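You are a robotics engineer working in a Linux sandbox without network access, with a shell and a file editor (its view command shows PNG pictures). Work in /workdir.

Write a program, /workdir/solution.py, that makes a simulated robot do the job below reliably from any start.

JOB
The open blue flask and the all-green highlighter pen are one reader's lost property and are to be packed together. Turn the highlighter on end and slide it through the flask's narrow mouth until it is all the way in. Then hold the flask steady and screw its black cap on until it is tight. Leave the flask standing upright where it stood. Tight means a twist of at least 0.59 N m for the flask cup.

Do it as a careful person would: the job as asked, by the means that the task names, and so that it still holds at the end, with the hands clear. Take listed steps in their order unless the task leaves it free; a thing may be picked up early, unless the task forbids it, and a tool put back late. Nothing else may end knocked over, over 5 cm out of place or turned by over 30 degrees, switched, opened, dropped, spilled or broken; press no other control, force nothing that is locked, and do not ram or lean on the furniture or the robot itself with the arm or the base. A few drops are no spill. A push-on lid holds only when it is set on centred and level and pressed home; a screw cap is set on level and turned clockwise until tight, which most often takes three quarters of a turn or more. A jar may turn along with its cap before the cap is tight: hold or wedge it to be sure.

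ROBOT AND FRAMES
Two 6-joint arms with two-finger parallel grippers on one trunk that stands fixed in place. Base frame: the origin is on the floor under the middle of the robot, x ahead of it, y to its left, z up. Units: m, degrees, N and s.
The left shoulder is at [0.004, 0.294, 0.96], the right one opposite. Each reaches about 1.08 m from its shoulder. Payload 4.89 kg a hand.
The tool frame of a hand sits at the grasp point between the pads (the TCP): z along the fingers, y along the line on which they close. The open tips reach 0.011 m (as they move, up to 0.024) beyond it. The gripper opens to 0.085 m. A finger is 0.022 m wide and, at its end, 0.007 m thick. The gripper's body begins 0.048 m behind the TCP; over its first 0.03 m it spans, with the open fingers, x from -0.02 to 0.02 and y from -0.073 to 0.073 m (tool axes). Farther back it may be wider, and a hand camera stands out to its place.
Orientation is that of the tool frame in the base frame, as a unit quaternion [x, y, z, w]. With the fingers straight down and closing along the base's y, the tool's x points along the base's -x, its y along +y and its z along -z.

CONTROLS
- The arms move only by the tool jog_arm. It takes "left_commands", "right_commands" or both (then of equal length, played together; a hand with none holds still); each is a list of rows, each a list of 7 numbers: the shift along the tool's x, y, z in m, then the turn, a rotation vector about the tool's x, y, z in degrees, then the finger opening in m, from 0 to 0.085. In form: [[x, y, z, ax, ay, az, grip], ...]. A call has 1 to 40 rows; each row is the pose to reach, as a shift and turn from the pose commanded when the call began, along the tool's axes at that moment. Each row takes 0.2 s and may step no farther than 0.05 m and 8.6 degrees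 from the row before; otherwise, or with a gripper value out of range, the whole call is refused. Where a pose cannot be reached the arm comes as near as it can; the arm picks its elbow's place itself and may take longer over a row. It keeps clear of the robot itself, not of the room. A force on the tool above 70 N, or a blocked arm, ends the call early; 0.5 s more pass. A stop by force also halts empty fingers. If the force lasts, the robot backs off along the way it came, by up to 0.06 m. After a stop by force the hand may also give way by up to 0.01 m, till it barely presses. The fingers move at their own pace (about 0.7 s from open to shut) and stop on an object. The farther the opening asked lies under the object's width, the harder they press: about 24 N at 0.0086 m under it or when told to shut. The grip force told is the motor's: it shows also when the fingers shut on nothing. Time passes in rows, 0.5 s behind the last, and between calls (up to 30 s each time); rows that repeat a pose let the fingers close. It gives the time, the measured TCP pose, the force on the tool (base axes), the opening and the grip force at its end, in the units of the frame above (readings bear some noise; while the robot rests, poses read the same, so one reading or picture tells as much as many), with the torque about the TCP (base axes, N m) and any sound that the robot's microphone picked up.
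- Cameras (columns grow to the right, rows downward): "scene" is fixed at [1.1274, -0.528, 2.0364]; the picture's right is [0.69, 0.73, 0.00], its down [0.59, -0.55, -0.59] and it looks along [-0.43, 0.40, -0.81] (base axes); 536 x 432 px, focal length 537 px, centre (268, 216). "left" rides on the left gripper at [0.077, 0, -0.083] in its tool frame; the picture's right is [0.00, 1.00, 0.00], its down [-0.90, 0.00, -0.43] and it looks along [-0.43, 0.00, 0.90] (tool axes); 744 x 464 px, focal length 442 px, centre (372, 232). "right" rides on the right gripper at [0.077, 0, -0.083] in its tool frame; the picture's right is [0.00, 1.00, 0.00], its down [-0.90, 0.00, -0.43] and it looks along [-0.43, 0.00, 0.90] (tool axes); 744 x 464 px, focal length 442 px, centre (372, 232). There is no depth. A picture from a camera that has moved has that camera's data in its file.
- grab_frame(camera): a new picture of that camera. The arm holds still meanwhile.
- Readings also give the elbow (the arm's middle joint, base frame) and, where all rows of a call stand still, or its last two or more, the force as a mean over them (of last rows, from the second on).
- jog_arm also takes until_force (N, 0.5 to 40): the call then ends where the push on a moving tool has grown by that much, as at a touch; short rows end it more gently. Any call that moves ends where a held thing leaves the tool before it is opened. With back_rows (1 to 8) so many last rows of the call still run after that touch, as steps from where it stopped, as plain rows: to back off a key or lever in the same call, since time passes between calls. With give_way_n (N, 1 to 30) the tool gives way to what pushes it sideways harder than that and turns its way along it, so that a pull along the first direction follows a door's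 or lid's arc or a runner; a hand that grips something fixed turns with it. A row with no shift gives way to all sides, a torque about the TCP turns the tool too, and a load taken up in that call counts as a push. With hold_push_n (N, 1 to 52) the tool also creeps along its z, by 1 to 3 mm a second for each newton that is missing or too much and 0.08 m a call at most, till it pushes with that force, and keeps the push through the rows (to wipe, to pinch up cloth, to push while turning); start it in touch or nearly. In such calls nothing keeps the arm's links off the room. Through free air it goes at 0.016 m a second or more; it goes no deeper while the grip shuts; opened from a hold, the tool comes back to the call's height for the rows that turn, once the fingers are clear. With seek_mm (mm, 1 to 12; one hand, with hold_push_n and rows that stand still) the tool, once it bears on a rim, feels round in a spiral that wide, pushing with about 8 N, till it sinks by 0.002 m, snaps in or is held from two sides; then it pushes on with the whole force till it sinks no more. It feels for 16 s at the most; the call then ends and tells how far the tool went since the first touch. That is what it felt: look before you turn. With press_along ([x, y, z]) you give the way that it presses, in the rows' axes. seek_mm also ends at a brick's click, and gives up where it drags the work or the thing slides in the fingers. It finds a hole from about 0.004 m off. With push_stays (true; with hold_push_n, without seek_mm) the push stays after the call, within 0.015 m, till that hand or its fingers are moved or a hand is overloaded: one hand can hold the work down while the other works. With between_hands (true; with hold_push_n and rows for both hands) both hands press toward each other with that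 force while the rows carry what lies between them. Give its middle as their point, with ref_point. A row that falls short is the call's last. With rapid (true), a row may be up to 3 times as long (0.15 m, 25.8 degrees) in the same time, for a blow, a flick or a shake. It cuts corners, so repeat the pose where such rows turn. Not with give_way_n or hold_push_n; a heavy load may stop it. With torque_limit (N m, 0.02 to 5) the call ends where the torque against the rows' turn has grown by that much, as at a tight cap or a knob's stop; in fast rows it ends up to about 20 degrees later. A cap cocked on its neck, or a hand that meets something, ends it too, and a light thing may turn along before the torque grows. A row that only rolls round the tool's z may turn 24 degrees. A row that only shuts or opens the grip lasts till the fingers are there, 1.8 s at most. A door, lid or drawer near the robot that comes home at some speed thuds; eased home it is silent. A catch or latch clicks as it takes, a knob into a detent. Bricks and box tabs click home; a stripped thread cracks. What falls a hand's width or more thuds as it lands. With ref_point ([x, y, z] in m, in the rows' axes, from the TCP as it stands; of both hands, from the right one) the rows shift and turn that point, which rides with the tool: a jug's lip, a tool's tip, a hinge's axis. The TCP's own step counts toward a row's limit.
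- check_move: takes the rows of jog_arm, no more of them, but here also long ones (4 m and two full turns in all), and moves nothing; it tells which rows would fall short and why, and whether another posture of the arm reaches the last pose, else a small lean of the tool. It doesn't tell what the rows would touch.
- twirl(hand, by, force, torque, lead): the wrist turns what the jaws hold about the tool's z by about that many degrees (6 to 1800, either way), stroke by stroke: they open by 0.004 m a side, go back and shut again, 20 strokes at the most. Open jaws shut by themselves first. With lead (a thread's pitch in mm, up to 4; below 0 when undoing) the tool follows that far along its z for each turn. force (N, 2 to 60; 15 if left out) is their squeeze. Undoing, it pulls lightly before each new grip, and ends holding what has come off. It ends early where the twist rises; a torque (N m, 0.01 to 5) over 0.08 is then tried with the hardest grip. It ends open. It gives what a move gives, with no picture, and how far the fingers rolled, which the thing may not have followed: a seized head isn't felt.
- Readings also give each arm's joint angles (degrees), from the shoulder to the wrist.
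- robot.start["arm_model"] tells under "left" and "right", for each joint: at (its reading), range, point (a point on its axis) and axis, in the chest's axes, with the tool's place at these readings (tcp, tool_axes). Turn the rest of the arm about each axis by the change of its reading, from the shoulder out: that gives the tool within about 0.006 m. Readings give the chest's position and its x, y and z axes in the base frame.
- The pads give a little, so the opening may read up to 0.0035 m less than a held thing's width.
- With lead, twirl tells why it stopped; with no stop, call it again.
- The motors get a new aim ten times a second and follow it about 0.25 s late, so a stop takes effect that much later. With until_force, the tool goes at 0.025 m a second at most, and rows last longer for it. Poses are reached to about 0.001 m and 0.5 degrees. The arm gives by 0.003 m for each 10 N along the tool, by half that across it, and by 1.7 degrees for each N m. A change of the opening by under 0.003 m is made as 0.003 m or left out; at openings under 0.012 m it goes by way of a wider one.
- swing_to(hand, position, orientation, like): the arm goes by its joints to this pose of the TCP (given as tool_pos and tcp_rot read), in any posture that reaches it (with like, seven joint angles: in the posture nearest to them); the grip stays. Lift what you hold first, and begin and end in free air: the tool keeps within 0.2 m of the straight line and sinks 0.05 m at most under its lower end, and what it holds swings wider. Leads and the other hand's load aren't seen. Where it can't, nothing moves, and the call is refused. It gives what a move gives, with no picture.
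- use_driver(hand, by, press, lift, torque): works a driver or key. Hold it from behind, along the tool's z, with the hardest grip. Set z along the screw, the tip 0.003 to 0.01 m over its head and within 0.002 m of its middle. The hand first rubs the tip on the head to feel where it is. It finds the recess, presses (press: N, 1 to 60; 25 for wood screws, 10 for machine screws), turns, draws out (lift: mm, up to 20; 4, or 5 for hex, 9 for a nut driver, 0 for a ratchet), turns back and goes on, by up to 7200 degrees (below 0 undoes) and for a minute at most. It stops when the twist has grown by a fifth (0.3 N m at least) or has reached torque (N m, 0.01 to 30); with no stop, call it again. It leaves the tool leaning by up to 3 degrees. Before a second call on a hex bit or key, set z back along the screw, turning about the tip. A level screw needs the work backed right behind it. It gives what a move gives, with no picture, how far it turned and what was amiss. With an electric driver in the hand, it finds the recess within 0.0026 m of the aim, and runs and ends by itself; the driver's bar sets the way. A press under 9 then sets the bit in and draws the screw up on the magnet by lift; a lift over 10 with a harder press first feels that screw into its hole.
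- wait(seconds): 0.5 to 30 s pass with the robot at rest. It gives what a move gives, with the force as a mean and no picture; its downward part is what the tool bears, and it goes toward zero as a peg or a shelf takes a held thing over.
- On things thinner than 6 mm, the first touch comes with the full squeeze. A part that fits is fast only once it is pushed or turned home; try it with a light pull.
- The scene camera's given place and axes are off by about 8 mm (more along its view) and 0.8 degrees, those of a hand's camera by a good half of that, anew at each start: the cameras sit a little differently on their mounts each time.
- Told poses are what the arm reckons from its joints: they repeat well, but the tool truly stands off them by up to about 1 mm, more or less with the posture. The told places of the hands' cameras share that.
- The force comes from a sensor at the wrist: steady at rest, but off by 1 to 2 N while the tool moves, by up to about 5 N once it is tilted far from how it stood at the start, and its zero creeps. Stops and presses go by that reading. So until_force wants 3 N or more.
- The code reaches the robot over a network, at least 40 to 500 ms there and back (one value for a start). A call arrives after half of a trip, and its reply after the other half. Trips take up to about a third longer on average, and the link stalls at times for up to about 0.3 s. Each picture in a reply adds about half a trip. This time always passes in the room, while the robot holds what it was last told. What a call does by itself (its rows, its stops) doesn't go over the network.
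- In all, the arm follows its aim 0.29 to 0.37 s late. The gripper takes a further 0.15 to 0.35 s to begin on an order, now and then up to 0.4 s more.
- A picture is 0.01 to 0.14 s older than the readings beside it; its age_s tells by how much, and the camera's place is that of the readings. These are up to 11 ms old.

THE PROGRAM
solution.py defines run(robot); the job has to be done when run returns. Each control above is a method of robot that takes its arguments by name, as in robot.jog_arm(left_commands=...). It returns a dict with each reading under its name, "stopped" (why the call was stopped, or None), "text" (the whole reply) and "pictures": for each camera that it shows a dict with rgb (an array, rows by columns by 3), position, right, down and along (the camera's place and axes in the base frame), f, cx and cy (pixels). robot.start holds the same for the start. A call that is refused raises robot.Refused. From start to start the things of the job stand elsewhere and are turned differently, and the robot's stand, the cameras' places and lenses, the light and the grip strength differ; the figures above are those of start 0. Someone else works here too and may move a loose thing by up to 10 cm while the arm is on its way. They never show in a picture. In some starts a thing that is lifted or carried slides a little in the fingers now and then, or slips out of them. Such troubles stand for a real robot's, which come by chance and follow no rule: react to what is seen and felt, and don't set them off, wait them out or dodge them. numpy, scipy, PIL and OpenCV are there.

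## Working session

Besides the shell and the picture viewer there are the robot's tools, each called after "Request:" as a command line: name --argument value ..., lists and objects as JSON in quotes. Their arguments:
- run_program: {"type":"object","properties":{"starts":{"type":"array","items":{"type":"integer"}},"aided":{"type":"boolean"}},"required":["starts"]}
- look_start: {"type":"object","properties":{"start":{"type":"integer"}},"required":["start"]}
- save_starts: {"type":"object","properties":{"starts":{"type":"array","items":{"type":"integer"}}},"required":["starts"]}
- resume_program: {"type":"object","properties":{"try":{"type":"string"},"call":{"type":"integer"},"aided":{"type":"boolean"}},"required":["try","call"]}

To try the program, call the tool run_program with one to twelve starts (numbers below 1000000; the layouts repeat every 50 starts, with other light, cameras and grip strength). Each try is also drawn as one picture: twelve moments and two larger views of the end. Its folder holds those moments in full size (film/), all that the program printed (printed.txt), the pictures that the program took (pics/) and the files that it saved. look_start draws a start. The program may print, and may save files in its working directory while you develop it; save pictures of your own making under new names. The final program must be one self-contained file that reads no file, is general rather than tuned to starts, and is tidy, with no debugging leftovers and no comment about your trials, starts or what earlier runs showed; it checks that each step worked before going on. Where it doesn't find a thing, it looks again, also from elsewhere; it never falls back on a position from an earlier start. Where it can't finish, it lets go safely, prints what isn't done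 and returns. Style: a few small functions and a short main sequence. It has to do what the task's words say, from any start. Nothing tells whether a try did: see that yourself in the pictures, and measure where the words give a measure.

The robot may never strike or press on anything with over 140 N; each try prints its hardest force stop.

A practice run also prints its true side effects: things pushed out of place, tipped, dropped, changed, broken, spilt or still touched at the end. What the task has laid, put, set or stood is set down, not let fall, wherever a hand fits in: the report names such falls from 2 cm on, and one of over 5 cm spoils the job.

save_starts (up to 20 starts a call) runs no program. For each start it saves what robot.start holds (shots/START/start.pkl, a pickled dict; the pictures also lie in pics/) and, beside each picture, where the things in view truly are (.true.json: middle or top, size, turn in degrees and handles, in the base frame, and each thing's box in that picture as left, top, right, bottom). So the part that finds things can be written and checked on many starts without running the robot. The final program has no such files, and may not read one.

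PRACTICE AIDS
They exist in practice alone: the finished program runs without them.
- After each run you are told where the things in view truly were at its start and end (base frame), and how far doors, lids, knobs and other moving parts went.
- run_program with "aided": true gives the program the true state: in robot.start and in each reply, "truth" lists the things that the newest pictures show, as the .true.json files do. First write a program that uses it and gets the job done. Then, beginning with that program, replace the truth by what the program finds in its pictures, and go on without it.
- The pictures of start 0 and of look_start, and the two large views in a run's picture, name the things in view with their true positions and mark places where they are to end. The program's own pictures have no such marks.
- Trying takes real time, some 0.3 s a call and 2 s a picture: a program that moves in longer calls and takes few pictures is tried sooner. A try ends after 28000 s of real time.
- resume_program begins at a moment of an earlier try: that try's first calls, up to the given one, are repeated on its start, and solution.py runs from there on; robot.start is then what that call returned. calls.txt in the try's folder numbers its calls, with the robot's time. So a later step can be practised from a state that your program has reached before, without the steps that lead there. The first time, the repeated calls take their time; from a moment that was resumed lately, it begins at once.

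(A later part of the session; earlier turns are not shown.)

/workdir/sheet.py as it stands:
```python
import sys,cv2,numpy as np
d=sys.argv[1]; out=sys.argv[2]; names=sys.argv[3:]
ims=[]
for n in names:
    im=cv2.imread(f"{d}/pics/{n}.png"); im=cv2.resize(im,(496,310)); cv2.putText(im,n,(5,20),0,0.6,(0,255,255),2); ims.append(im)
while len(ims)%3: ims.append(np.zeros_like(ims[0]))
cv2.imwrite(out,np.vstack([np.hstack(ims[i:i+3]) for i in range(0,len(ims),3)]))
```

Request:
run_program --starts '[750,751,752,753,754,755,756,757,758,759,760,761]' --aided false

```text
start 750: the program ran to its end; ended at 1137 s after 643 calls; force stops 0; side effects: left vacuum flask/cap on the floor; picture: runs/049_start750/film.png
truly, at the start (base frame, m): highlighter middle [0.684, 0.388, 0.758], turned 21.0 degrees; vacuum flask middle [0.729, -0.105, 0.876], turned 155.0 degrees
truly, at the end (base frame, m): highlighter middle [0.728, -0.096, 0.819], turned 111.0 degrees; vacuum flask middle [0.729, -0.106, 0.876], turned 155.0 degrees
Trouble: stopped in row 4 (right hand): the held thing left the tool
Trouble: stopped in row 13 (right hand): the held thing left the tool
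Trouble: the cap is not to be seen
Trouble: the cap is not to be seen
Trouble: the cap is not to be seen
Trouble: the cap is not to be seen
Trouble: the cap is not to be seen
Trouble: the cap is not to be seen
Trouble: the cap is not to be seen
Trouble: the cap is not to be seen
Trouble: the cap is not to be seen
Trouble: the cap is not to be seen
Not done: setting the cap on; screwing the cap tight

start 751: the program ran to its end; ended at 271 s after 143 calls; force stops 0; side effects: none; picture: runs/049_start751/film.png
truly, at the start (base frame, m): highlighter middle [0.232, 0.197, 0.758], turned 150.0 degrees; vacuum flask middle [0.3, -0.034, 0.876], turned -43.0 degrees
truly, at the end (base frame, m): highlighter middle [0.301, -0.035, 0.819], turned -54.0 degrees; vacuum flask middle [0.3, -0.033, 0.876], turned -44.0 degrees
Done: the highlighter is in the flask and the cap is tight at 0.72 N m.

start 752: the program ran to its end; ended at 367 s after 167 calls; force stops 0; side effects: none; picture: runs/049_start752/film.png
truly, at the start (base frame, m): highlighter middle [0.417, 0.55, 0.758], turned -116.0 degrees; vacuum flask middle [0.353, -0.072, 0.876], turned -19.0 degrees
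truly, at the end (base frame, m): highlighter middle [0.354, -0.071, 0.819], turned 38.0 degrees; vacuum flask middle [0.354, -0.071, 0.876], turned -20.0 degrees
Trouble: the highlighter has been moved
Done: the highlighter is in the flask and the cap is tight at 0.69 N m.

start 753: the program ran to its end; ended at 416 s after 203 calls; force stops 0; side effects: none; picture: runs/049_start753/film.png
truly, at the start (base frame, m): highlighter middle [0.417, 0.374, 0.758], turned 81.0 degrees; vacuum flask middle [0.379, -0.081, 0.876], turned 34.0 degrees
truly, at the end (base frame, m): highlighter middle [0.389, -0.087, 0.819], turned -40.0 degrees; vacuum flask middle [0.38, -0.081, 0.876], turned 30.0 degrees
Trouble: stopped in row 14 (left hand): the held thing left the tool
Trouble: stopped in row 6 (left hand): the held thing left the tool
Done: the highlighter is in the flask and the cap is tight at 0.69 N m.

start 754: the program ran to its end; ended at 305 s after 152 calls; force stops 0; side effects: none; picture: runs/049_start754/film.png
truly, at the start (base frame, m): highlighter middle [0.375, 0.389, 0.758], turned -141.0 degrees; vacuum flask middle [0.326, -0.147, 0.876], turned 140.0 degrees
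truly, at the end (base frame, m): highlighter middle [0.333, -0.158, 0.819], turned 115.0 degrees; vacuum flask middle [0.327, -0.147, 0.876], turned 141.0 degrees; flask cup middle [0.327, -0.147, 0.982], turned 129.0 degrees
Done: the highlighter is in the flask and the cap is tight at 0.68 N m.

start 755: the program ran to its end; ended at 290 s after 143 calls; force stops 0; side effects: none; picture: runs/049_start755/film.png
truly, at the start (base frame, m): highlighter middle [0.349, 0.376, 0.758], turned -168.0 degrees; vacuum flask middle [0.413, -0.344, 0.876], turned 171.0 degrees
truly, at the end (base frame, m): highlighter middle [0.402, -0.345, 0.819], turned -37.0 degrees; vacuum flask middle [0.413, -0.345, 0.876], turned 167.0 degrees
Done: the highlighter is in the flask and the cap is tight at 0.67 N m.

start 756: the program ran to its end; ended at 329 s after 166 calls; force stops 0; side effects: none; picture: runs/049_start756/film.png
truly, at the start (base frame, m): highlighter middle [0.349, 0.645, 0.758], turned 48.0 degrees; vacuum flask middle [0.313, -0.112, 0.876], turned 73.0 degrees
truly, at the end (base frame, m): highlighter middle [0.316, -0.124, 0.819], turned -49.0 degrees; vacuum flask middle [0.312, -0.112, 0.876], turned 69.0 degrees; flask cup middle [0.312, -0.112, 0.982], turned -142.0 degrees
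Trouble: the highlighter has been moved
Done: the highlighter is in the flask and the cap is tight at 0.71 N m.

start 757: the program ran to its end; ended at 280 s after 140 calls; force stops 0; side effects: none; picture: runs/049_start757/film.png
truly, at the start (base frame, m): highlighter middle [0.35, 0.09, 0.758], turned 7.0 degrees; vacuum flask middle [0.401, -0.192, 0.876], turned 32.0 degrees
truly, at the end (base frame, m): highlighter middle [0.406, -0.19, 0.819], turned -58.0 degrees; vacuum flask middle [0.403, -0.19, 0.876], turned 32.0 degrees; flask cup middle [0.403, -0.19, 0.982], turned -119.0 degrees
Done: the highlighter is in the flask and the cap is tight at 0.71 N m.

start 758: the program ran to its end; ended at 366 s after 173 calls; force stops 0; side effects: none; picture: runs/049_start758/film.png
truly, at the start (base frame, m): highlighter middle [0.683, 0.377, 0.758], turned -106.0 degrees; vacuum flask middle [0.734, -0.106, 0.876], turned 135.0 degrees
truly, at the end (base frame, m): highlighter middle [0.733, -0.105, 0.819], turned -47.0 degrees; vacuum flask middle [0.734, -0.105, 0.876], turned 131.0 degrees
Trouble: the highlighter has been moved
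Done: the highlighter is in the flask and the cap is tight at 0.76 N m.

start 759: the program ran to its end; ended at 290 s after 140 calls; force stops 0; side effects: none; picture: runs/049_start759/film.png
truly, at the start (base frame, m): highlighter middle [0.375, 0.41, 0.758], turned 124.0 degrees; vacuum flask middle [0.365, -0.204, 0.876], turned 129.0 degrees
truly, at the end (base frame, m): highlighter middle [0.366, -0.205, 0.819], turned -65.0 degrees; vacuum flask middle [0.367, -0.203, 0.876], turned 129.0 degrees; flask cup middle [0.367, -0.203, 0.982], turned -116.0 degrees
Done: the highlighter is in the flask and the cap is tight at 0.70 N m.

start 760: the program ran to its end; ended at 351 s after 169 calls; force stops 0; side effects: none; picture: runs/049_start760/film.png
truly, at the start (base frame, m): highlighter middle [0.481, 0.248, 0.758], turned 151.0 degrees; vacuum flask middle [0.466, -0.057, 0.876], turned 88.0 degrees
truly, at the end (base frame, m): highlighter middle [0.462, -0.045, 0.819], turned -64.0 degrees; vacuum flask middle [0.467, -0.056, 0.876], turned 88.0 degrees
Trouble: stopped in row 5 (left hand): the held thing left the tool
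Done: the highlighter is in the flask and the cap is tight at 0.84 N m.

start 761: the program ran to its end; ended at 420 s after 214 calls; force stops 0; side effects: none; picture: runs/049_start761/film.png
truly, at the start (base frame, m): highlighter middle [0.473, 0.086, 0.758], turned -116.0 degrees; vacuum flask middle [0.273, -0.043, 0.876], turned -33.0 degrees
truly, at the end (base frame, m): vacuum flask middle [0.275, -0.044, 0.876], turned -34.0 degrees
Trouble: the highlighter has been moved
Trouble: the highlighter was not heard to land in the flask
Done: the highlighter is in the flask and the cap is tight at 0.75 N m.
```

View /workdir/runs/049_start761/film.png

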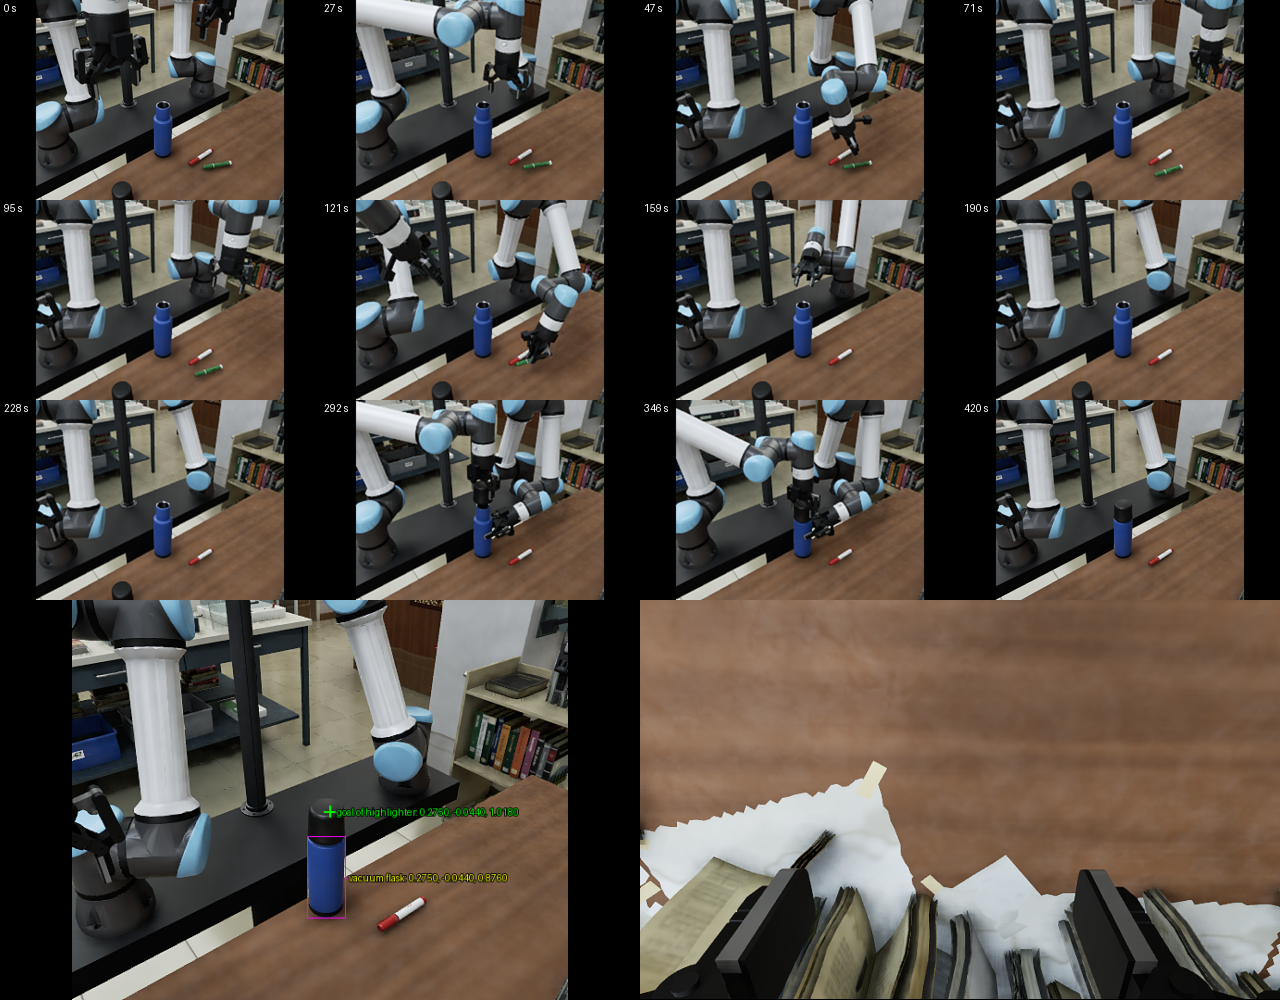

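View /workdir/runs/049_start750/film.png

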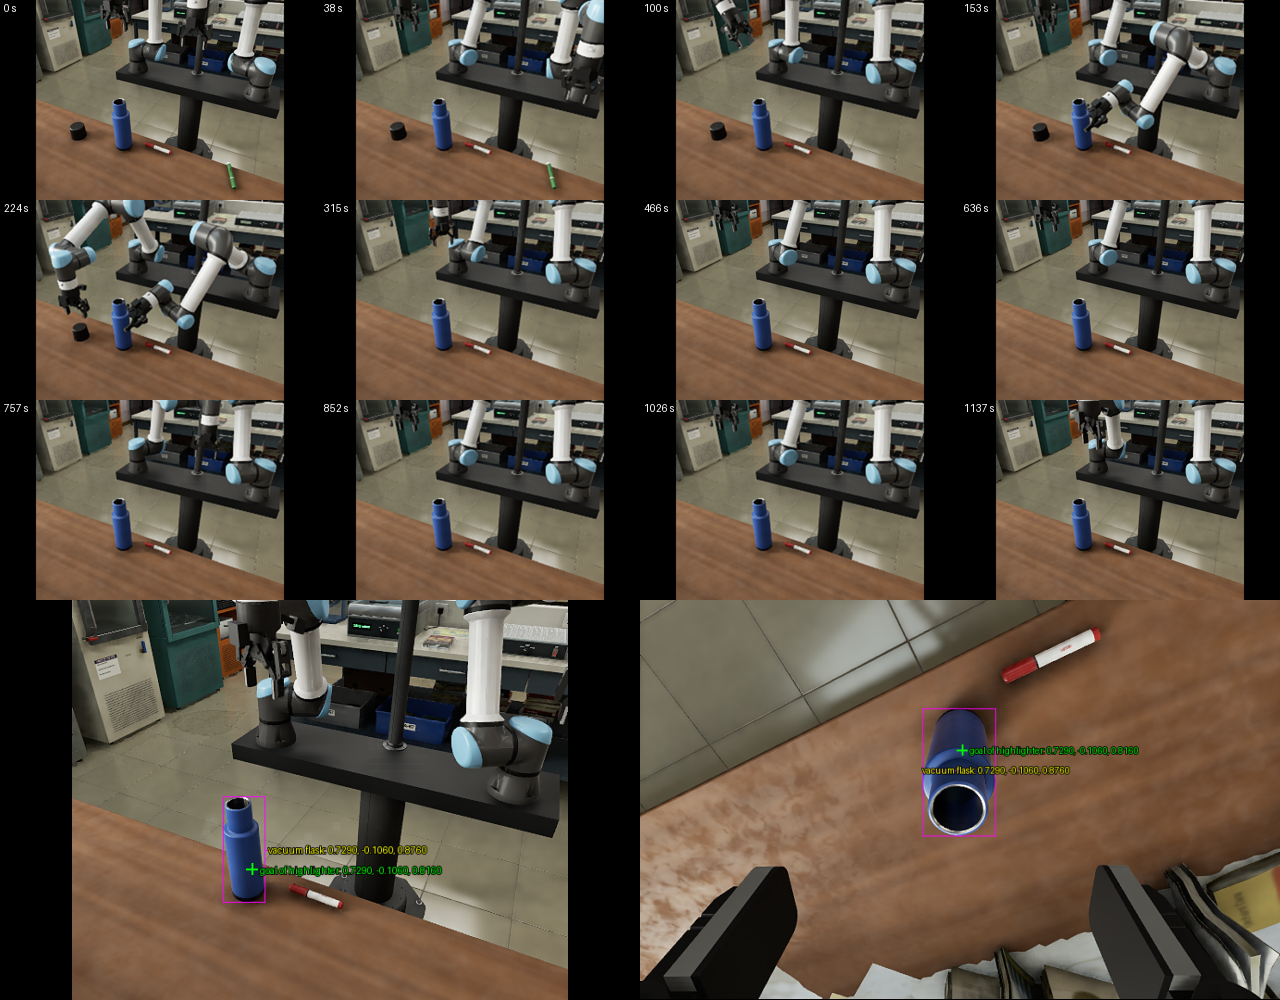

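```bash
cd /workdir && ls runs/049_start761/pics | grep png | tr '\n' ' '; echo; ls runs/049_start750/pics | grep png | head -50 | tr '\n' ' '
```

```text
000_left.png 000_right.png 000_scene.png 006_right.png 010_right.png 014_right.png 018_right.png 024_left.png 031_left.png 035_left.png 054_right.png 060_left.png 064_left.png 070_left.png 073_left.png 083_right.png 084_right.png 088_right.png 107_right.png 113_left.png 117_scene.png 121_left.png 125_left.png 128_left.png 131_left.png 135_left.png 138_left.png 144_right.png 147_right.png 151_right.png 156_right.png 159_right.png 165_right.png 168_right.png 174_right.png 250_right.png 
000_left.png 000_right.png 000_scene.png 006_right.png 010_right.png 014_right.png 018_right.png 024_left.png 029_left.png 032_left.png 042_right.png 043_right.png 047_right.png 057_right.png 061_right.png 064_right.png 071_right.png 074_right.png 081_right.png 084_right.png 108_right.png 111_right.png 115_right.png 118_right.png 121_right.png 125_right.png 131_right.png 133_right.png 139_right.png 141_right.png 164_right.png 167_right.png 171_right.png 174_right.png 177_right.png 180_scene.png 183_right.png 186_right.png 189_right.png 193_right.png 197_right.png 201_right.png 216_right.png 219_right.png 223_right.png 227_right.png 230_right.png 233_scene.png 236_right.png 239_right.png 
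```

```bash
cd /workdir && python sheet.py runs/049_start761 s761.png 073_left 083_right 084_right 088_right 014_right 144_right; sed -n 74,86p runs/049_start761/calls.txt; python - <<'E'
import cv2,numpy as np
a=[cv2.imread(f'/workdir/runs/049_start761/pics/{n}_right.png') for n in ('014','144')]
a=[cv2.resize(np.clip(x[170:400,230:520].astype(float)*2,0,255).astype(np.uint8),(744,590)) for x in a]
s=cv2.imread('/workdir/s761.png'); cv2.imwrite('/workdir/s761.png',np.vstack([s,np.hstack(a)]))
E
```

```text
74 151.2 s jog_arm
75 153.2 s jog_arm
76 156.0 s jog_arm
77 158.7 s jog_arm
78 160.8 s jog_arm
79 160.9 s check_move
80 166.4 s jog_arm
81 168.9 s jog_arm
82 169.1 s check_move
83 174.2 s jog_arm
84 174.3 s grab_frame
85 174.6 s check_move
86 179.7 s jog_arm
```

View /workdir/s761.png

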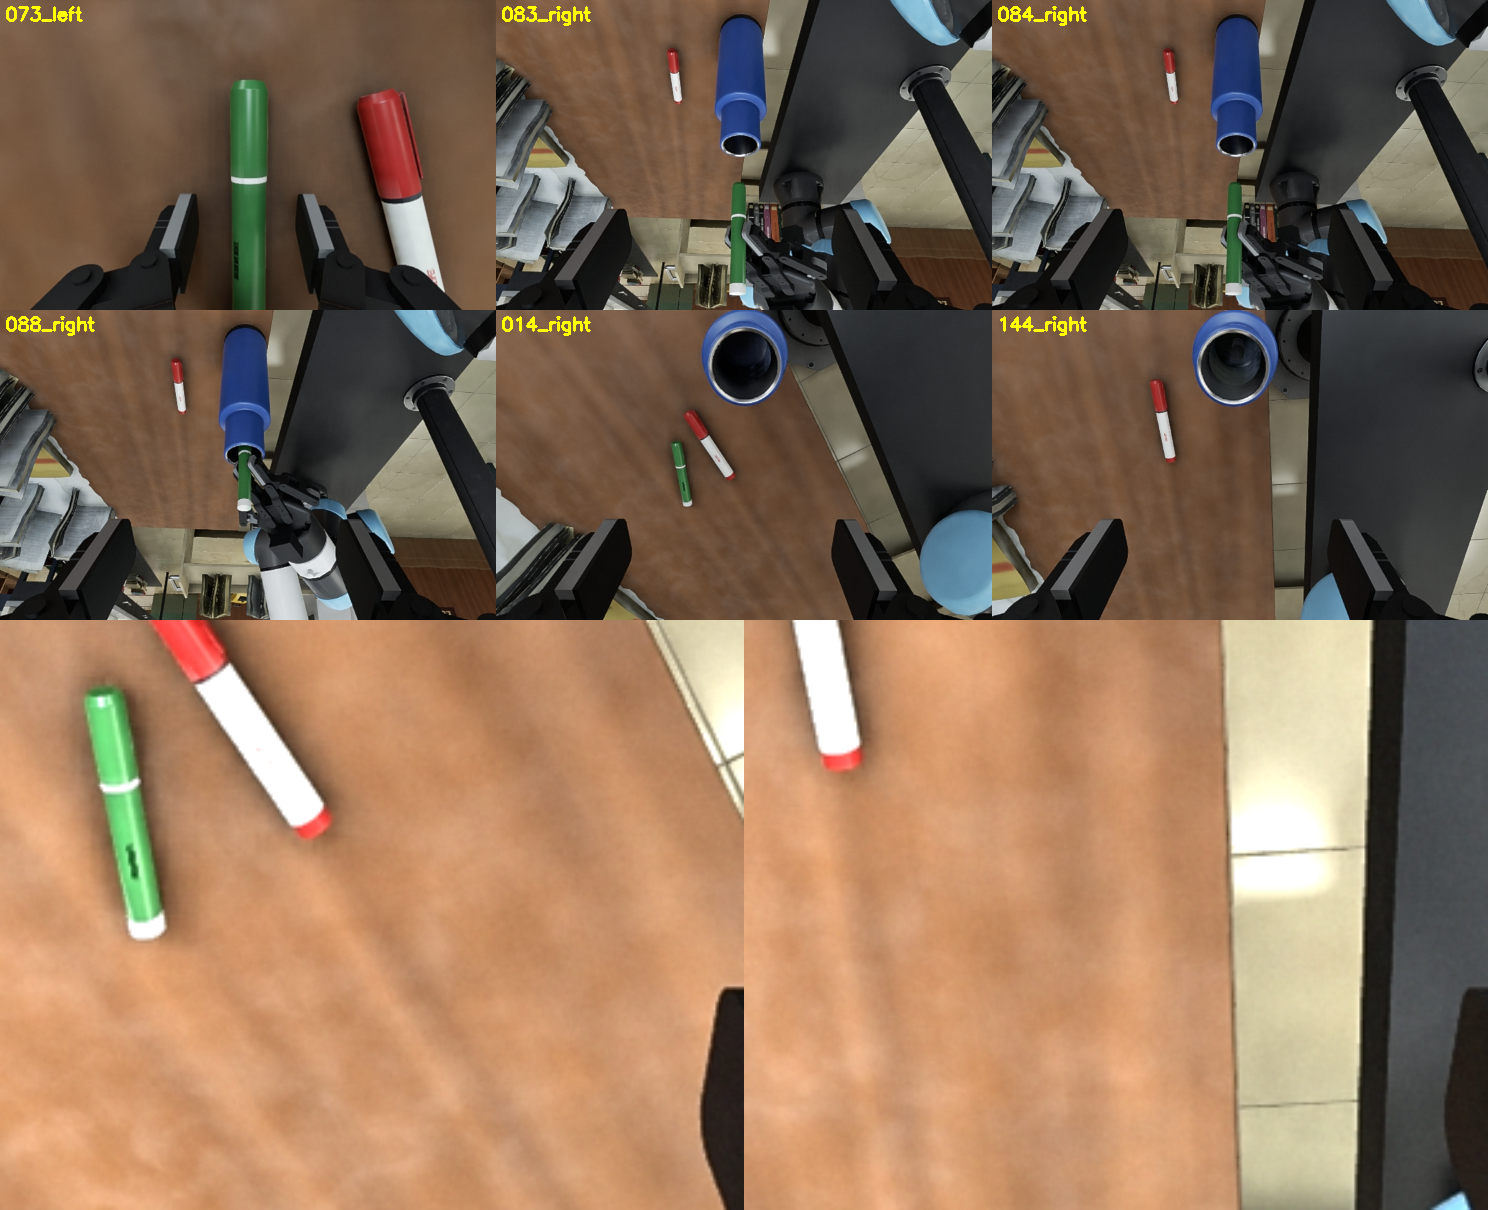

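```bash
cd /workdir && sed -n 62,76p runs/049_start761/calls.txt; cat > solution.py <<'E'
def run(robot):
    for cam in ("right", "scene"):
        r = robot.grab_frame(camera=cam)
        print(cam, r.get("time_s"), [t for t in r.get("truth", []) if t["name"] in ("highlighter", "vacuum flask")])
    for k in range(3):
        r = robot.wait(seconds=1)
        print(r["time_s"], r.get("heard"), r["left_width"], r["left_tool_pos"], [t for t in r.get("truth", []) if t["name"] == "highlighter"])
E
python - <<'E'
import cv2,numpy as np
a=[cv2.imread(f'/workdir/runs/049_start761/pics/{n}_right.png') for n in ('014','144')]
a=[cv2.resize(np.clip(x[0:160,290:450].astype(float)*2.5,0,255).astype(np.uint8),(600,600)) for x in a]
cv2.imwrite('/workdir/dbg.png',np.hstack(a))
E
```

```text
62 126.2 s jog_arm
63 130.5 s jog_arm
64 130.6 s grab_frame
65 130.8 s grab_frame
66 132.1 s jog_arm
67 137.4 s jog_arm
68 137.5 s grab_frame
69 140.1 s jog_arm
70 142.0 s jog_arm
71 144.2 s jog_arm
72 144.3 s check_move
73 149.2 s jog_arm
74 151.2 s jog_arm
75 153.2 s jog_arm
76 156.0 s jog_arm
```

View /workdir/dbg.png

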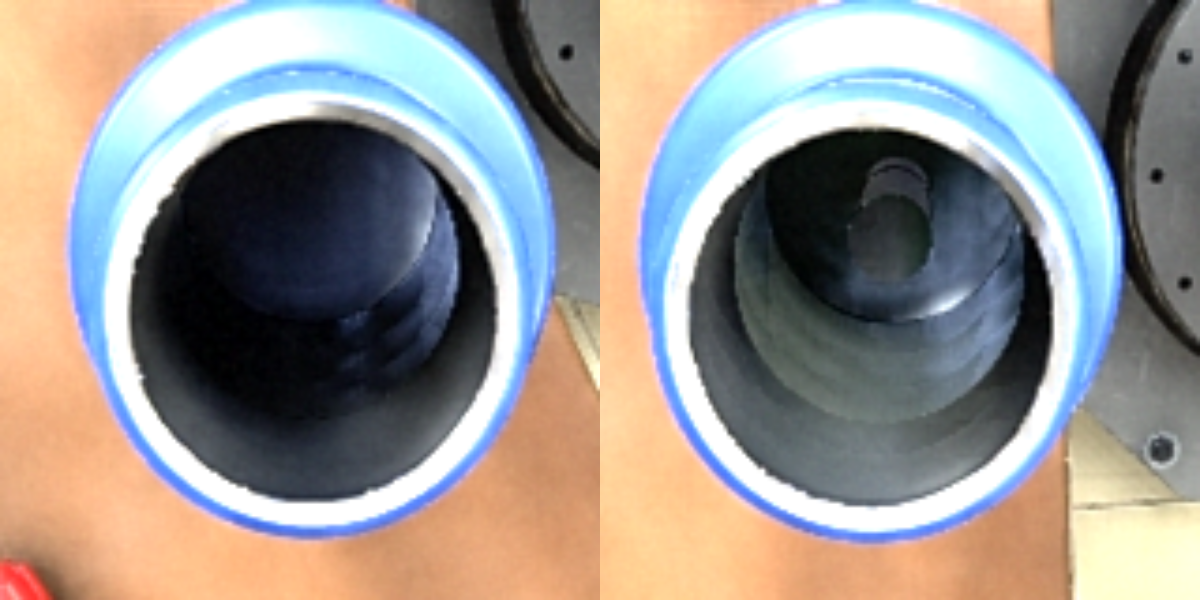

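Request:
resume_program --try "049_start761" --call 69 --aided true

```text
start 761: the program ran to its end; ended at 145 s after 5 calls; force stops 0; side effects: none; picture: runs/050_start761/film.png
truly, at the start (base frame, m): highlighter middle [0.473, 0.086, 0.758], turned -116.0 degrees; vacuum flask middle [0.273, -0.043, 0.876], turned -33.0 degrees
truly, at the end (base frame, m): highlighter middle [0.272, -0.042, 0.819], turned -4.0 degrees; vacuum flask middle [0.273, -0.043, 0.876], turned -33.0 degrees; marker pen middle [0.4, 0.066, 0.759], turned -90.0 degrees; flask cup middle [0.37, -0.3, 0.783], turned -90.0 degrees
right None [{'name': 'highlighter', 'centre': [0.272, -0.042, 0.819], 'size': [0.122, 0.017, 0.017], 'yaw': -14.0, 'tilt': 90, 'foot_top_z': [0.758, 0.88]}, {'name': 'vacuum flask', 'centre': [0.273, -0.043, 0.876], 'size': [0.076, 0.076, 0.253], 'yaw': -33.0, 'tilt': 0, 'foot_top_z': [0.75, 1.003]}]
scene None [{'name': 'highlighter', 'centre': [0.272, -0.042, 0.819], 'size': [0.122, 0.017, 0.017], 'yaw': -15.0, 'tilt': 90, 'foot_top_z': [0.758, 0.88]}, {'name': 'vacuum flask', 'centre': [0.273, -0.043, 0.876], 'size': [0.076, 0.076, 0.253], 'yaw': -33.0, 'tilt': 0, 'foot_top_z': [0.75, 1.003]}]
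142.0 None 0.0454 [0.2589, -0.0289, 1.0246] [{'name': 'highlighter', 'centre': [0.272, -0.042, 0.819], 'size': [0.122, 0.017, 0.017], 'yaw': -4.0, 'tilt': 90, 'foot_top_z': [0.758, 0.88]}]
143.8 None 0.0454 [0.2589, -0.0288, 1.0246] [{'name': 'highlighter', 'centre': [0.272, -0.042, 0.819], 'size': [0.122, 0.017, 0.017], 'yaw': -4.0, 'tilt': 90, 'foot_top_z': [0.758, 0.88]}]
145.4 None 0.0454 [0.2589, -0.0288, 1.0246] [{'name': 'highlighter', 'centre': [0.272, -0.042, 0.819], 'size': [0.122, 0.017, 0.017], 'yaw': -4.0, 'tilt': 90, 'foot_top_z': [0.758, 0.88]}]
```

```bash
cd /workdir && cp old/final_f.py solution.py && wc -l solution.py
```

```text
1019 solution.py
```

Request:
run_program --starts '[762,763,764,765,766,767,768,769,770,771,772,773]' --aided false

```text
start 762: the program ran to its end; ended at 434 s after 207 calls; force stops 0; side effects: none; picture: runs/051_start762/film.png
truly, at the start (base frame, m): highlighter middle [0.411, 0.292, 0.758], turned 18.0 degrees; vacuum flask middle [0.619, -0.05, 0.876], turned -90.0 degrees
truly, at the end (base frame, m): highlighter middle [0.615, -0.042, 0.819], turned -171.0 degrees; vacuum flask middle [0.615, -0.045, 0.876], turned -102.0 degrees
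Trouble: stopped in row 5 (left hand): the held thing left the tool
Trouble: stopped in row 7 (left hand): the held thing left the tool
Done: the highlighter is in the flask and the cap is tight at 0.69 N m.

start 763: the program ran to its end; ended at 288 s after 144 calls; force stops 0; side effects: none; picture: runs/051_start763/film.png
truly, at the start (base frame, m): highlighter middle [0.79, 0.34, 0.758], turned -51.0 degrees; vacuum flask middle [0.719, -0.147, 0.876], turned 82.0 degrees
truly, at the end (base frame, m): highlighter middle [0.718, -0.14, 0.819], turned -30.0 degrees; vacuum flask middle [0.72, -0.143, 0.876], turned 77.0 degrees
Done: the highlighter is in the flask and the cap is tight at 0.77 N m.

start 764: the program ran to its end; ended at 410 s after 179 calls; force stops 0; side effects: none; picture: runs/051_start764/film.png
truly, at the start (base frame, m): highlighter middle [0.31, 0.26, 0.758], turned -134.0 degrees; vacuum flask middle [0.289, -0.12, 0.876], turned 107.0 degrees
truly, at the end (base frame, m): highlighter middle [0.288, -0.122, 0.819], turned -110.0 degrees; vacuum flask middle [0.288, -0.119, 0.876], turned 105.0 degrees; flask cup middle [0.288, -0.119, 0.982], turned 160.0 degrees
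Trouble: stopped in row 5 (left hand): the held thing left the tool
Done: the highlighter is in the flask and the cap is tight at 0.73 N m.

start 765: the program ran to its end; ended at 295 s after 143 calls; force stops 0; side effects: none; picture: runs/051_start765/film.png
truly, at the start (base frame, m): highlighter middle [0.258, 0.179, 0.758], turned 155.0 degrees; vacuum flask middle [0.376, -0.01, 0.876], turned -162.0 degrees
truly, at the end (base frame, m): highlighter middle [0.381, -0.019, 0.819], turned -54.0 degrees; vacuum flask middle [0.377, -0.01, 0.876], turned -162.0 degrees
Done: the highlighter is in the flask and the cap is tight at 0.67 N m.

start 766: the program ran to its end; ended at 295 s after 142 calls; force stops 0; side effects: none; picture: runs/051_start766/film.png
truly, at the start (base frame, m): highlighter middle [0.306, 0.097, 0.758], turned -47.0 degrees; vacuum flask middle [0.274, -0.089, 0.876], turned -63.0 degrees; marker pen middle [0.4, 0.05, 0.759], turned -90.0 degrees
truly, at the end (base frame, m): highlighter middle [0.273, -0.089, 0.819], turned -61.0 degrees; vacuum flask middle [0.275, -0.09, 0.876], turned -62.0 degrees
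Done: the highlighter is in the flask and the cap is tight at 0.74 N m.

start 767: the program ran to its end; ended at 312 s after 144 calls; force stops 0; side effects: none; picture: runs/051_start767/film.png
truly, at the start (base frame, m): highlighter middle [0.69, 0.357, 0.758], turned 31.0 degrees; vacuum flask middle [0.824, -0.141, 0.876], turned 114.0 degrees
truly, at the end (base frame, m): highlighter middle [0.824, -0.142, 0.819], turned -35.0 degrees; vacuum flask middle [0.824, -0.141, 0.876], turned 112.0 degrees
Done: the highlighter is in the flask and the cap is tight at 0.71 N m.

start 768: the program ran to its end; ended at 493 s after 236 calls; force stops 0; side effects: none; picture: runs/051_start768/film.png
truly, at the start (base frame, m): highlighter middle [0.336, 0.307, 0.758], turned 20.0 degrees; vacuum flask middle [0.395, -0.229, 0.876], turned -90.0 degrees; marker pen middle [0.492, 0.05, 0.759], turned -90.0 degrees
truly, at the end (base frame, m): highlighter middle [0.396, -0.226, 0.819], turned -172.0 degrees; vacuum flask middle [0.397, -0.228, 0.876], turned -89.0 degrees
Trouble: the highlighter has been moved
Trouble: stopped in row 6 (left hand): the held thing left the tool
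Trouble: stopped in row 3 (left hand): the held thing left the tool
Done: the highlighter is in the flask and the cap is tight at 0.74 N m.

start 769: the program ran to its end; ended at 333 s after 170 calls; force stops 0; side effects: none; picture: runs/051_start769/film.png
truly, at the start (base frame, m): highlighter middle [0.364, 0.444, 0.758], turned -86.0 degrees; vacuum flask middle [0.418, -0.137, 0.876], turned 144.0 degrees
truly, at the end (base frame, m): highlighter middle [0.419, -0.135, 0.819], turned 57.0 degrees; vacuum flask middle [0.418, -0.137, 0.876], turned 142.0 degrees; flask cup middle [0.418, -0.137, 0.982], turned -143.0 degrees
Trouble: the highlighter has been moved
Done: the highlighter is in the flask and the cap is tight at 0.68 N m.

start 770: the program ran to its end; ended at 332 s after 172 calls; force stops 0; side effects: none; picture: runs/051_start770/film.png
truly, at the start (base frame, m): highlighter middle [0.417, 0.463, 0.758], turned 35.0 degrees; vacuum flask middle [0.218, -0.085, 0.876], turned 119.0 degrees
truly, at the end (base frame, m): highlighter middle [0.22, -0.082, 0.819], turned -30.0 degrees; vacuum flask middle [0.218, -0.084, 0.876], turned 114.0 degrees
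Trouble: the highlighter has been moved
Done: the highlighter is in the flask and the cap is tight at 0.70 N m.

start 771: the program ran to its end; ended at 300 s after 145 calls; force stops 0; side effects: none; picture: runs/051_start771/film.png
truly, at the start (base frame, m): highlighter middle [0.345, 0.024, 0.758], turned 52.0 degrees; vacuum flask middle [0.37, -0.141, 0.876], turned -179.0 degrees
truly, at the end (base frame, m): highlighter middle [0.369, -0.142, 0.819], turned -63.0 degrees; vacuum flask middle [0.37, -0.139, 0.876], turned -180.0 degrees; flask cup middle [0.37, -0.139, 0.982], turned -133.0 degrees
Done: the highlighter is in the flask and the cap is tight at 0.72 N m.

start 772: the program ran to its end; ended at 1148 s after 649 calls; force stops 0; side effects: left vacuum flask/cap is still touched; picture: runs/051_start772/film.png
truly, at the start (base frame, m): highlighter middle [0.383, 0.365, 0.758], turned -146.0 degrees; vacuum flask middle [0.277, 0.028, 0.876], turned -61.0 degrees
truly, at the end (base frame, m): highlighter middle [0.277, 0.023, 0.819], turned -110.0 degrees; vacuum flask middle [0.277, 0.028, 0.876], turned -61.0 degrees
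Trouble: stopped in row 14 (right hand): the held thing left the tool
Trouble: stopped in row 5 (right hand): the held thing left the tool
Trouble: the cap is not to be seen
Trouble: the cap is not to be seen
Trouble: the cap is not to be seen
Trouble: the cap is not to be seen
Trouble: the cap is not to be seen
Trouble: the cap is not to be seen
Trouble: the cap is not to be seen
Trouble: the cap is not to be seen
Trouble: the cap is not to be seen
Trouble: the cap is not to be seen
Not done: setting the cap on; screwing the cap tight

start 773: the program ran to its end; ended at 280 s after 140 calls; force stops 0; side effects: none; picture: runs/051_start773/film.png
truly, at the start (base frame, m): highlighter middle [0.289, 0.27, 0.758], turned -39.0 degrees; vacuum flask middle [0.378, -0.071, 0.876], turned -104.0 degrees
truly, at the end (base frame, m): highlighter middle [0.379, -0.071, 0.819], turned -47.0 degrees; vacuum flask middle [0.379, -0.07, 0.876], turned -104.0 degrees
Done: the highlighter is in the flask and the cap is tight at 0.69 N m.
```

View /workdir/runs/051_start772/film.png

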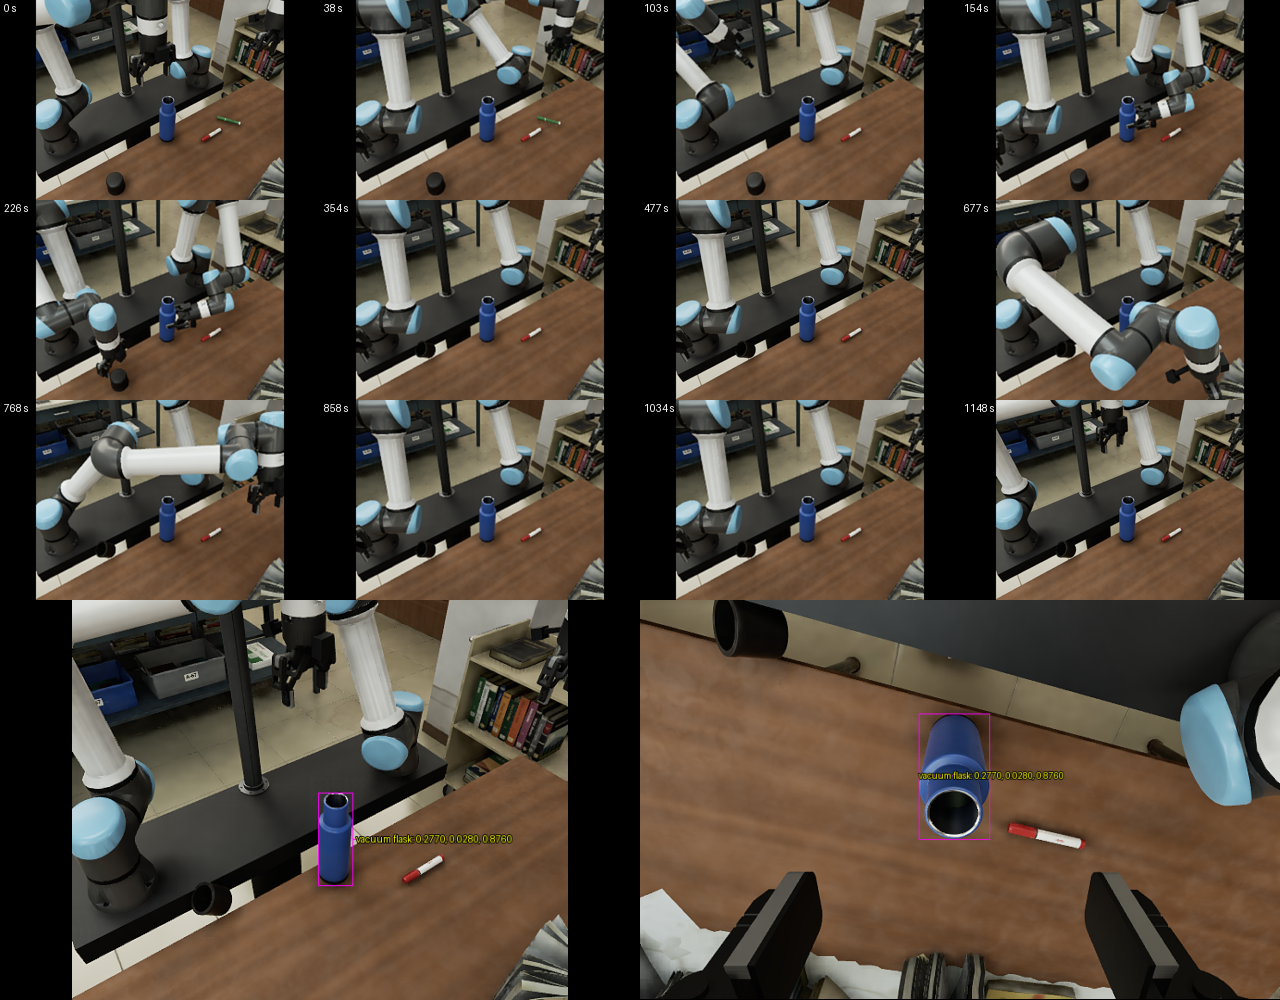

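```bash
cd /workdir && ls runs/051_start772/pics | grep png | head -60 | tr '\n' ' '
```

```text
000_left.png 000_right.png 000_scene.png 006_right.png 010_right.png 014_right.png 018_right.png 025_left.png 030_left.png 033_left.png 043_right.png 044_right.png 048_right.png 058_right.png 062_right.png 065_right.png 072_right.png 074_right.png 081_right.png 083_right.png 108_right.png 111_right.png 115_right.png 119_right.png 122_right.png 125_right.png 131_right.png 134_right.png 141_right.png 143_right.png 167_right.png 171_right.png 175_right.png 178_right.png 181_right.png 184_scene.png 187_right.png 190_right.png 195_right.png 198_right.png 201_right.png 206_right.png 221_right.png 224_right.png 227_right.png 231_right.png 234_right.png 237_scene.png 240_right.png 243_right.png 247_right.png 251_right.png 254_right.png 258_right.png 273_right.png 278_right.png 283_right.png 286_right.png 289_right.png 292_scene.png 
```

Request:
run_program --starts '[774,775,776,777,778,779,780,781,782,783,784,785]' --aided false

```text
start 774: the program ran to its end; ended at 279 s after 143 calls; force stops 0; side effects: none; picture: runs/052_start774/film.png
truly, at the start (base frame, m): highlighter middle [0.273, 0.265, 0.758], turned -137.0 degrees; vacuum flask middle [0.324, -0.148, 0.876], turned -145.0 degrees
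truly, at the end (base frame, m): highlighter middle [0.324, -0.139, 0.819], turned -99.0 degrees; vacuum flask middle [0.324, -0.148, 0.876], turned -145.0 degrees; flask cup middle [0.324, -0.148, 0.982], turned 97.0 degrees
Done: the highlighter is in the flask and the cap is tight at 0.68 N m.

start 775: the program ran to its end; ended at 293 s after 141 calls; force stops 0; side effects: none; picture: runs/052_start775/film.png
truly, at the start (base frame, m): highlighter middle [0.64, 0.377, 0.758], turned -153.0 degrees; vacuum flask middle [0.655, -0.23, 0.876], turned -75.0 degrees
truly, at the end (base frame, m): highlighter middle [0.654, -0.231, 0.819], turned -74.0 degrees; vacuum flask middle [0.655, -0.23, 0.876], turned -76.0 degrees; flask cup middle [0.655, -0.23, 0.982], turned -125.0 degrees
Done: the highlighter is in the flask and the cap is tight at 0.72 N m.

start 776: the program ran to its end; ended at 301 s after 143 calls; force stops 0; side effects: none; picture: runs/052_start776/film.png
truly, at the start (base frame, m): highlighter middle [0.688, 0.381, 0.758], turned 41.0 degrees; vacuum flask middle [0.774, -0.281, 0.876], turned -130.0 degrees
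truly, at the end (base frame, m): highlighter middle [0.769, -0.279, 0.819], turned -59.0 degrees; vacuum flask middle [0.774, -0.281, 0.876], turned -133.0 degrees
Done: the highlighter is in the flask and the cap is tight at 0.84 N m.

start 777: the program ran to its end; ended at 283 s after 144 calls; force stops 0; side effects: none; picture: runs/052_start777/film.png
truly, at the start (base frame, m): highlighter middle [0.271, 0.132, 0.758], turned -127.0 degrees; vacuum flask middle [0.429, -0.213, 0.876], turned -156.0 degrees
truly, at the end (base frame, m): highlighter middle [0.43, -0.21, 0.819], turned -53.0 degrees; vacuum flask middle [0.431, -0.214, 0.876], turned -154.0 degrees
Done: the highlighter is in the flask and the cap is tight at 0.68 N m.

start 778: the program ran to its end; ended at 1310 s after 646 calls; force stops 0; side effects: left vacuum flask/cap on the floor; picture: runs/052_start778/film.png
truly, at the start (base frame, m): highlighter middle [0.719, 0.384, 0.758], turned 34.0 degrees; vacuum flask middle [0.713, -0.163, 0.876], turned 5.0 degrees
truly, at the end (base frame, m): highlighter middle [0.713, -0.163, 0.819], turned -38.0 degrees; vacuum flask middle [0.713, -0.163, 0.876], turned 5.0 degrees
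Trouble: stopped in row 14 (right hand): the held thing left the tool
Trouble: the cap is not to be seen
Trouble: the cap is not to be seen
Trouble: the cap is not to be seen
Trouble: the cap is not to be seen
Trouble: the cap is not to be seen
Trouble: the cap is not to be seen
Trouble: the cap is not to be seen
Trouble: the cap is not to be seen
Trouble: the cap is not to be seen
Trouble: the cap is not to be seen
Trouble: the cap is not to be seen
Not done: setting the cap on; screwing the cap tight

start 779: the program ran to its end; ended at 396 s after 176 calls; force stops 0; side effects: none; picture: runs/052_start779/film.png
truly, at the start (base frame, m): highlighter middle [0.398, 0.403, 0.758], turned 122.0 degrees; vacuum flask middle [0.421, -0.272, 0.876], turned 149.0 degrees
truly, at the end (base frame, m): highlighter middle [0.415, -0.256, 0.819], turned -62.0 degrees; vacuum flask middle [0.421, -0.268, 0.876], turned 144.0 degrees
Trouble: the highlighter has been moved
Done: the highlighter is in the flask and the cap is tight at 0.71 N m.

start 780: the program ran to its end; ended at 293 s after 138 calls; force stops 0; side effects: none; picture: runs/052_start780/film.png
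truly, at the start (base frame, m): highlighter middle [0.419, 0.307, 0.758], turned 4.0 degrees; vacuum flask middle [0.424, -0.038, 0.876], turned -85.0 degrees; fanned book middle [0.76, -0.152, 0.865], turned -53.0 degrees
truly, at the end (base frame, m): highlighter middle [0.426, -0.037, 0.819], turned -64.0 degrees; vacuum flask middle [0.425, -0.038, 0.876], turned -84.0 degrees
Done: the highlighter is in the flask and the cap is tight at 0.71 N m.

start 781: the program ran to its end; ended at 312 s after 139 calls; force stops 0; side effects: none; picture: runs/052_start781/film.png
truly, at the start (base frame, m): highlighter middle [0.444, 0.328, 0.758], turned 18.0 degrees; vacuum flask middle [0.584, -0.109, 0.876], turned -50.0 degrees
truly, at the end (base frame, m): highlighter middle [0.575, -0.102, 0.819], turned 164.0 degrees; vacuum flask middle [0.586, -0.109, 0.876], turned -49.0 degrees
Done: the highlighter is in the flask and the cap is tight at 0.71 N m.

start 782: the program ran to its end; ended at 325 s after 170 calls; force stops 0; side effects: none; picture: runs/052_start782/film.png
truly, at the start (base frame, m): highlighter middle [0.636, 0.405, 0.758], turned 102.0 degrees; vacuum flask middle [0.745, -0.147, 0.876], turned -73.0 degrees
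truly, at the end (base frame, m): highlighter middle [0.746, -0.146, 0.819], turned -46.0 degrees; vacuum flask middle [0.745, -0.147, 0.876], turned -75.0 degrees
Trouble: the highlighter has been moved
Done: the highlighter is in the flask and the cap is tight at 0.73 N m.

start 783: the program ran to its end; ended at 495 s after 225 calls; force stops 0; side effects: none; picture: runs/052_start783/film.png
truly, at the start (base frame, m): highlighter middle [0.332, 0.375, 0.758], turned -105.0 degrees; vacuum flask middle [0.357, -0.035, 0.876], turned 139.0 degrees
truly, at the end (base frame, m): highlighter middle [0.362, -0.046, 0.819], turned 118.0 degrees; vacuum flask middle [0.357, -0.035, 0.876], turned 138.0 degrees
Trouble: stopped in row 6 (left hand): the held thing left the tool
Trouble: stopped in row 6 (left hand): the held thing left the tool
Trouble: the highlighter has been moved
Done: the highlighter is in the flask and the cap is tight at 0.73 N m.

start 784: the program ran to its end; ended at 350 s after 168 calls; force stops 0; side effects: none; picture: runs/052_start784/film.png
truly, at the start (base frame, m): highlighter middle [0.366, 0.544, 0.758], turned 118.0 degrees; vacuum flask middle [0.355, -0.022, 0.876], turned 65.0 degrees
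truly, at the end (base frame, m): highlighter middle [0.365, -0.014, 0.819], turned -134.0 degrees; vacuum flask middle [0.355, -0.021, 0.876], turned 65.0 degrees
Trouble: the highlighter has been moved
Done: the highlighter is in the flask and the cap is tight at 0.67 N m.

start 785: the program ran to its end; ended at 285 s after 148 calls; force stops 0; side effects: none; picture: runs/052_start785/film.png
truly, at the start (base frame, m): highlighter middle [0.763, 0.324, 0.758], turned 144.0 degrees; vacuum flask middle [0.846, -0.052, 0.876], turned -36.0 degrees
truly, at the end (base frame, m): highlighter middle [0.847, -0.055, 0.819], turned -41.0 degrees; vacuum flask middle [0.849, -0.053, 0.876], turned -41.0 degrees
Done: the highlighter is in the flask and the cap is tight at 0.75 N m.
```

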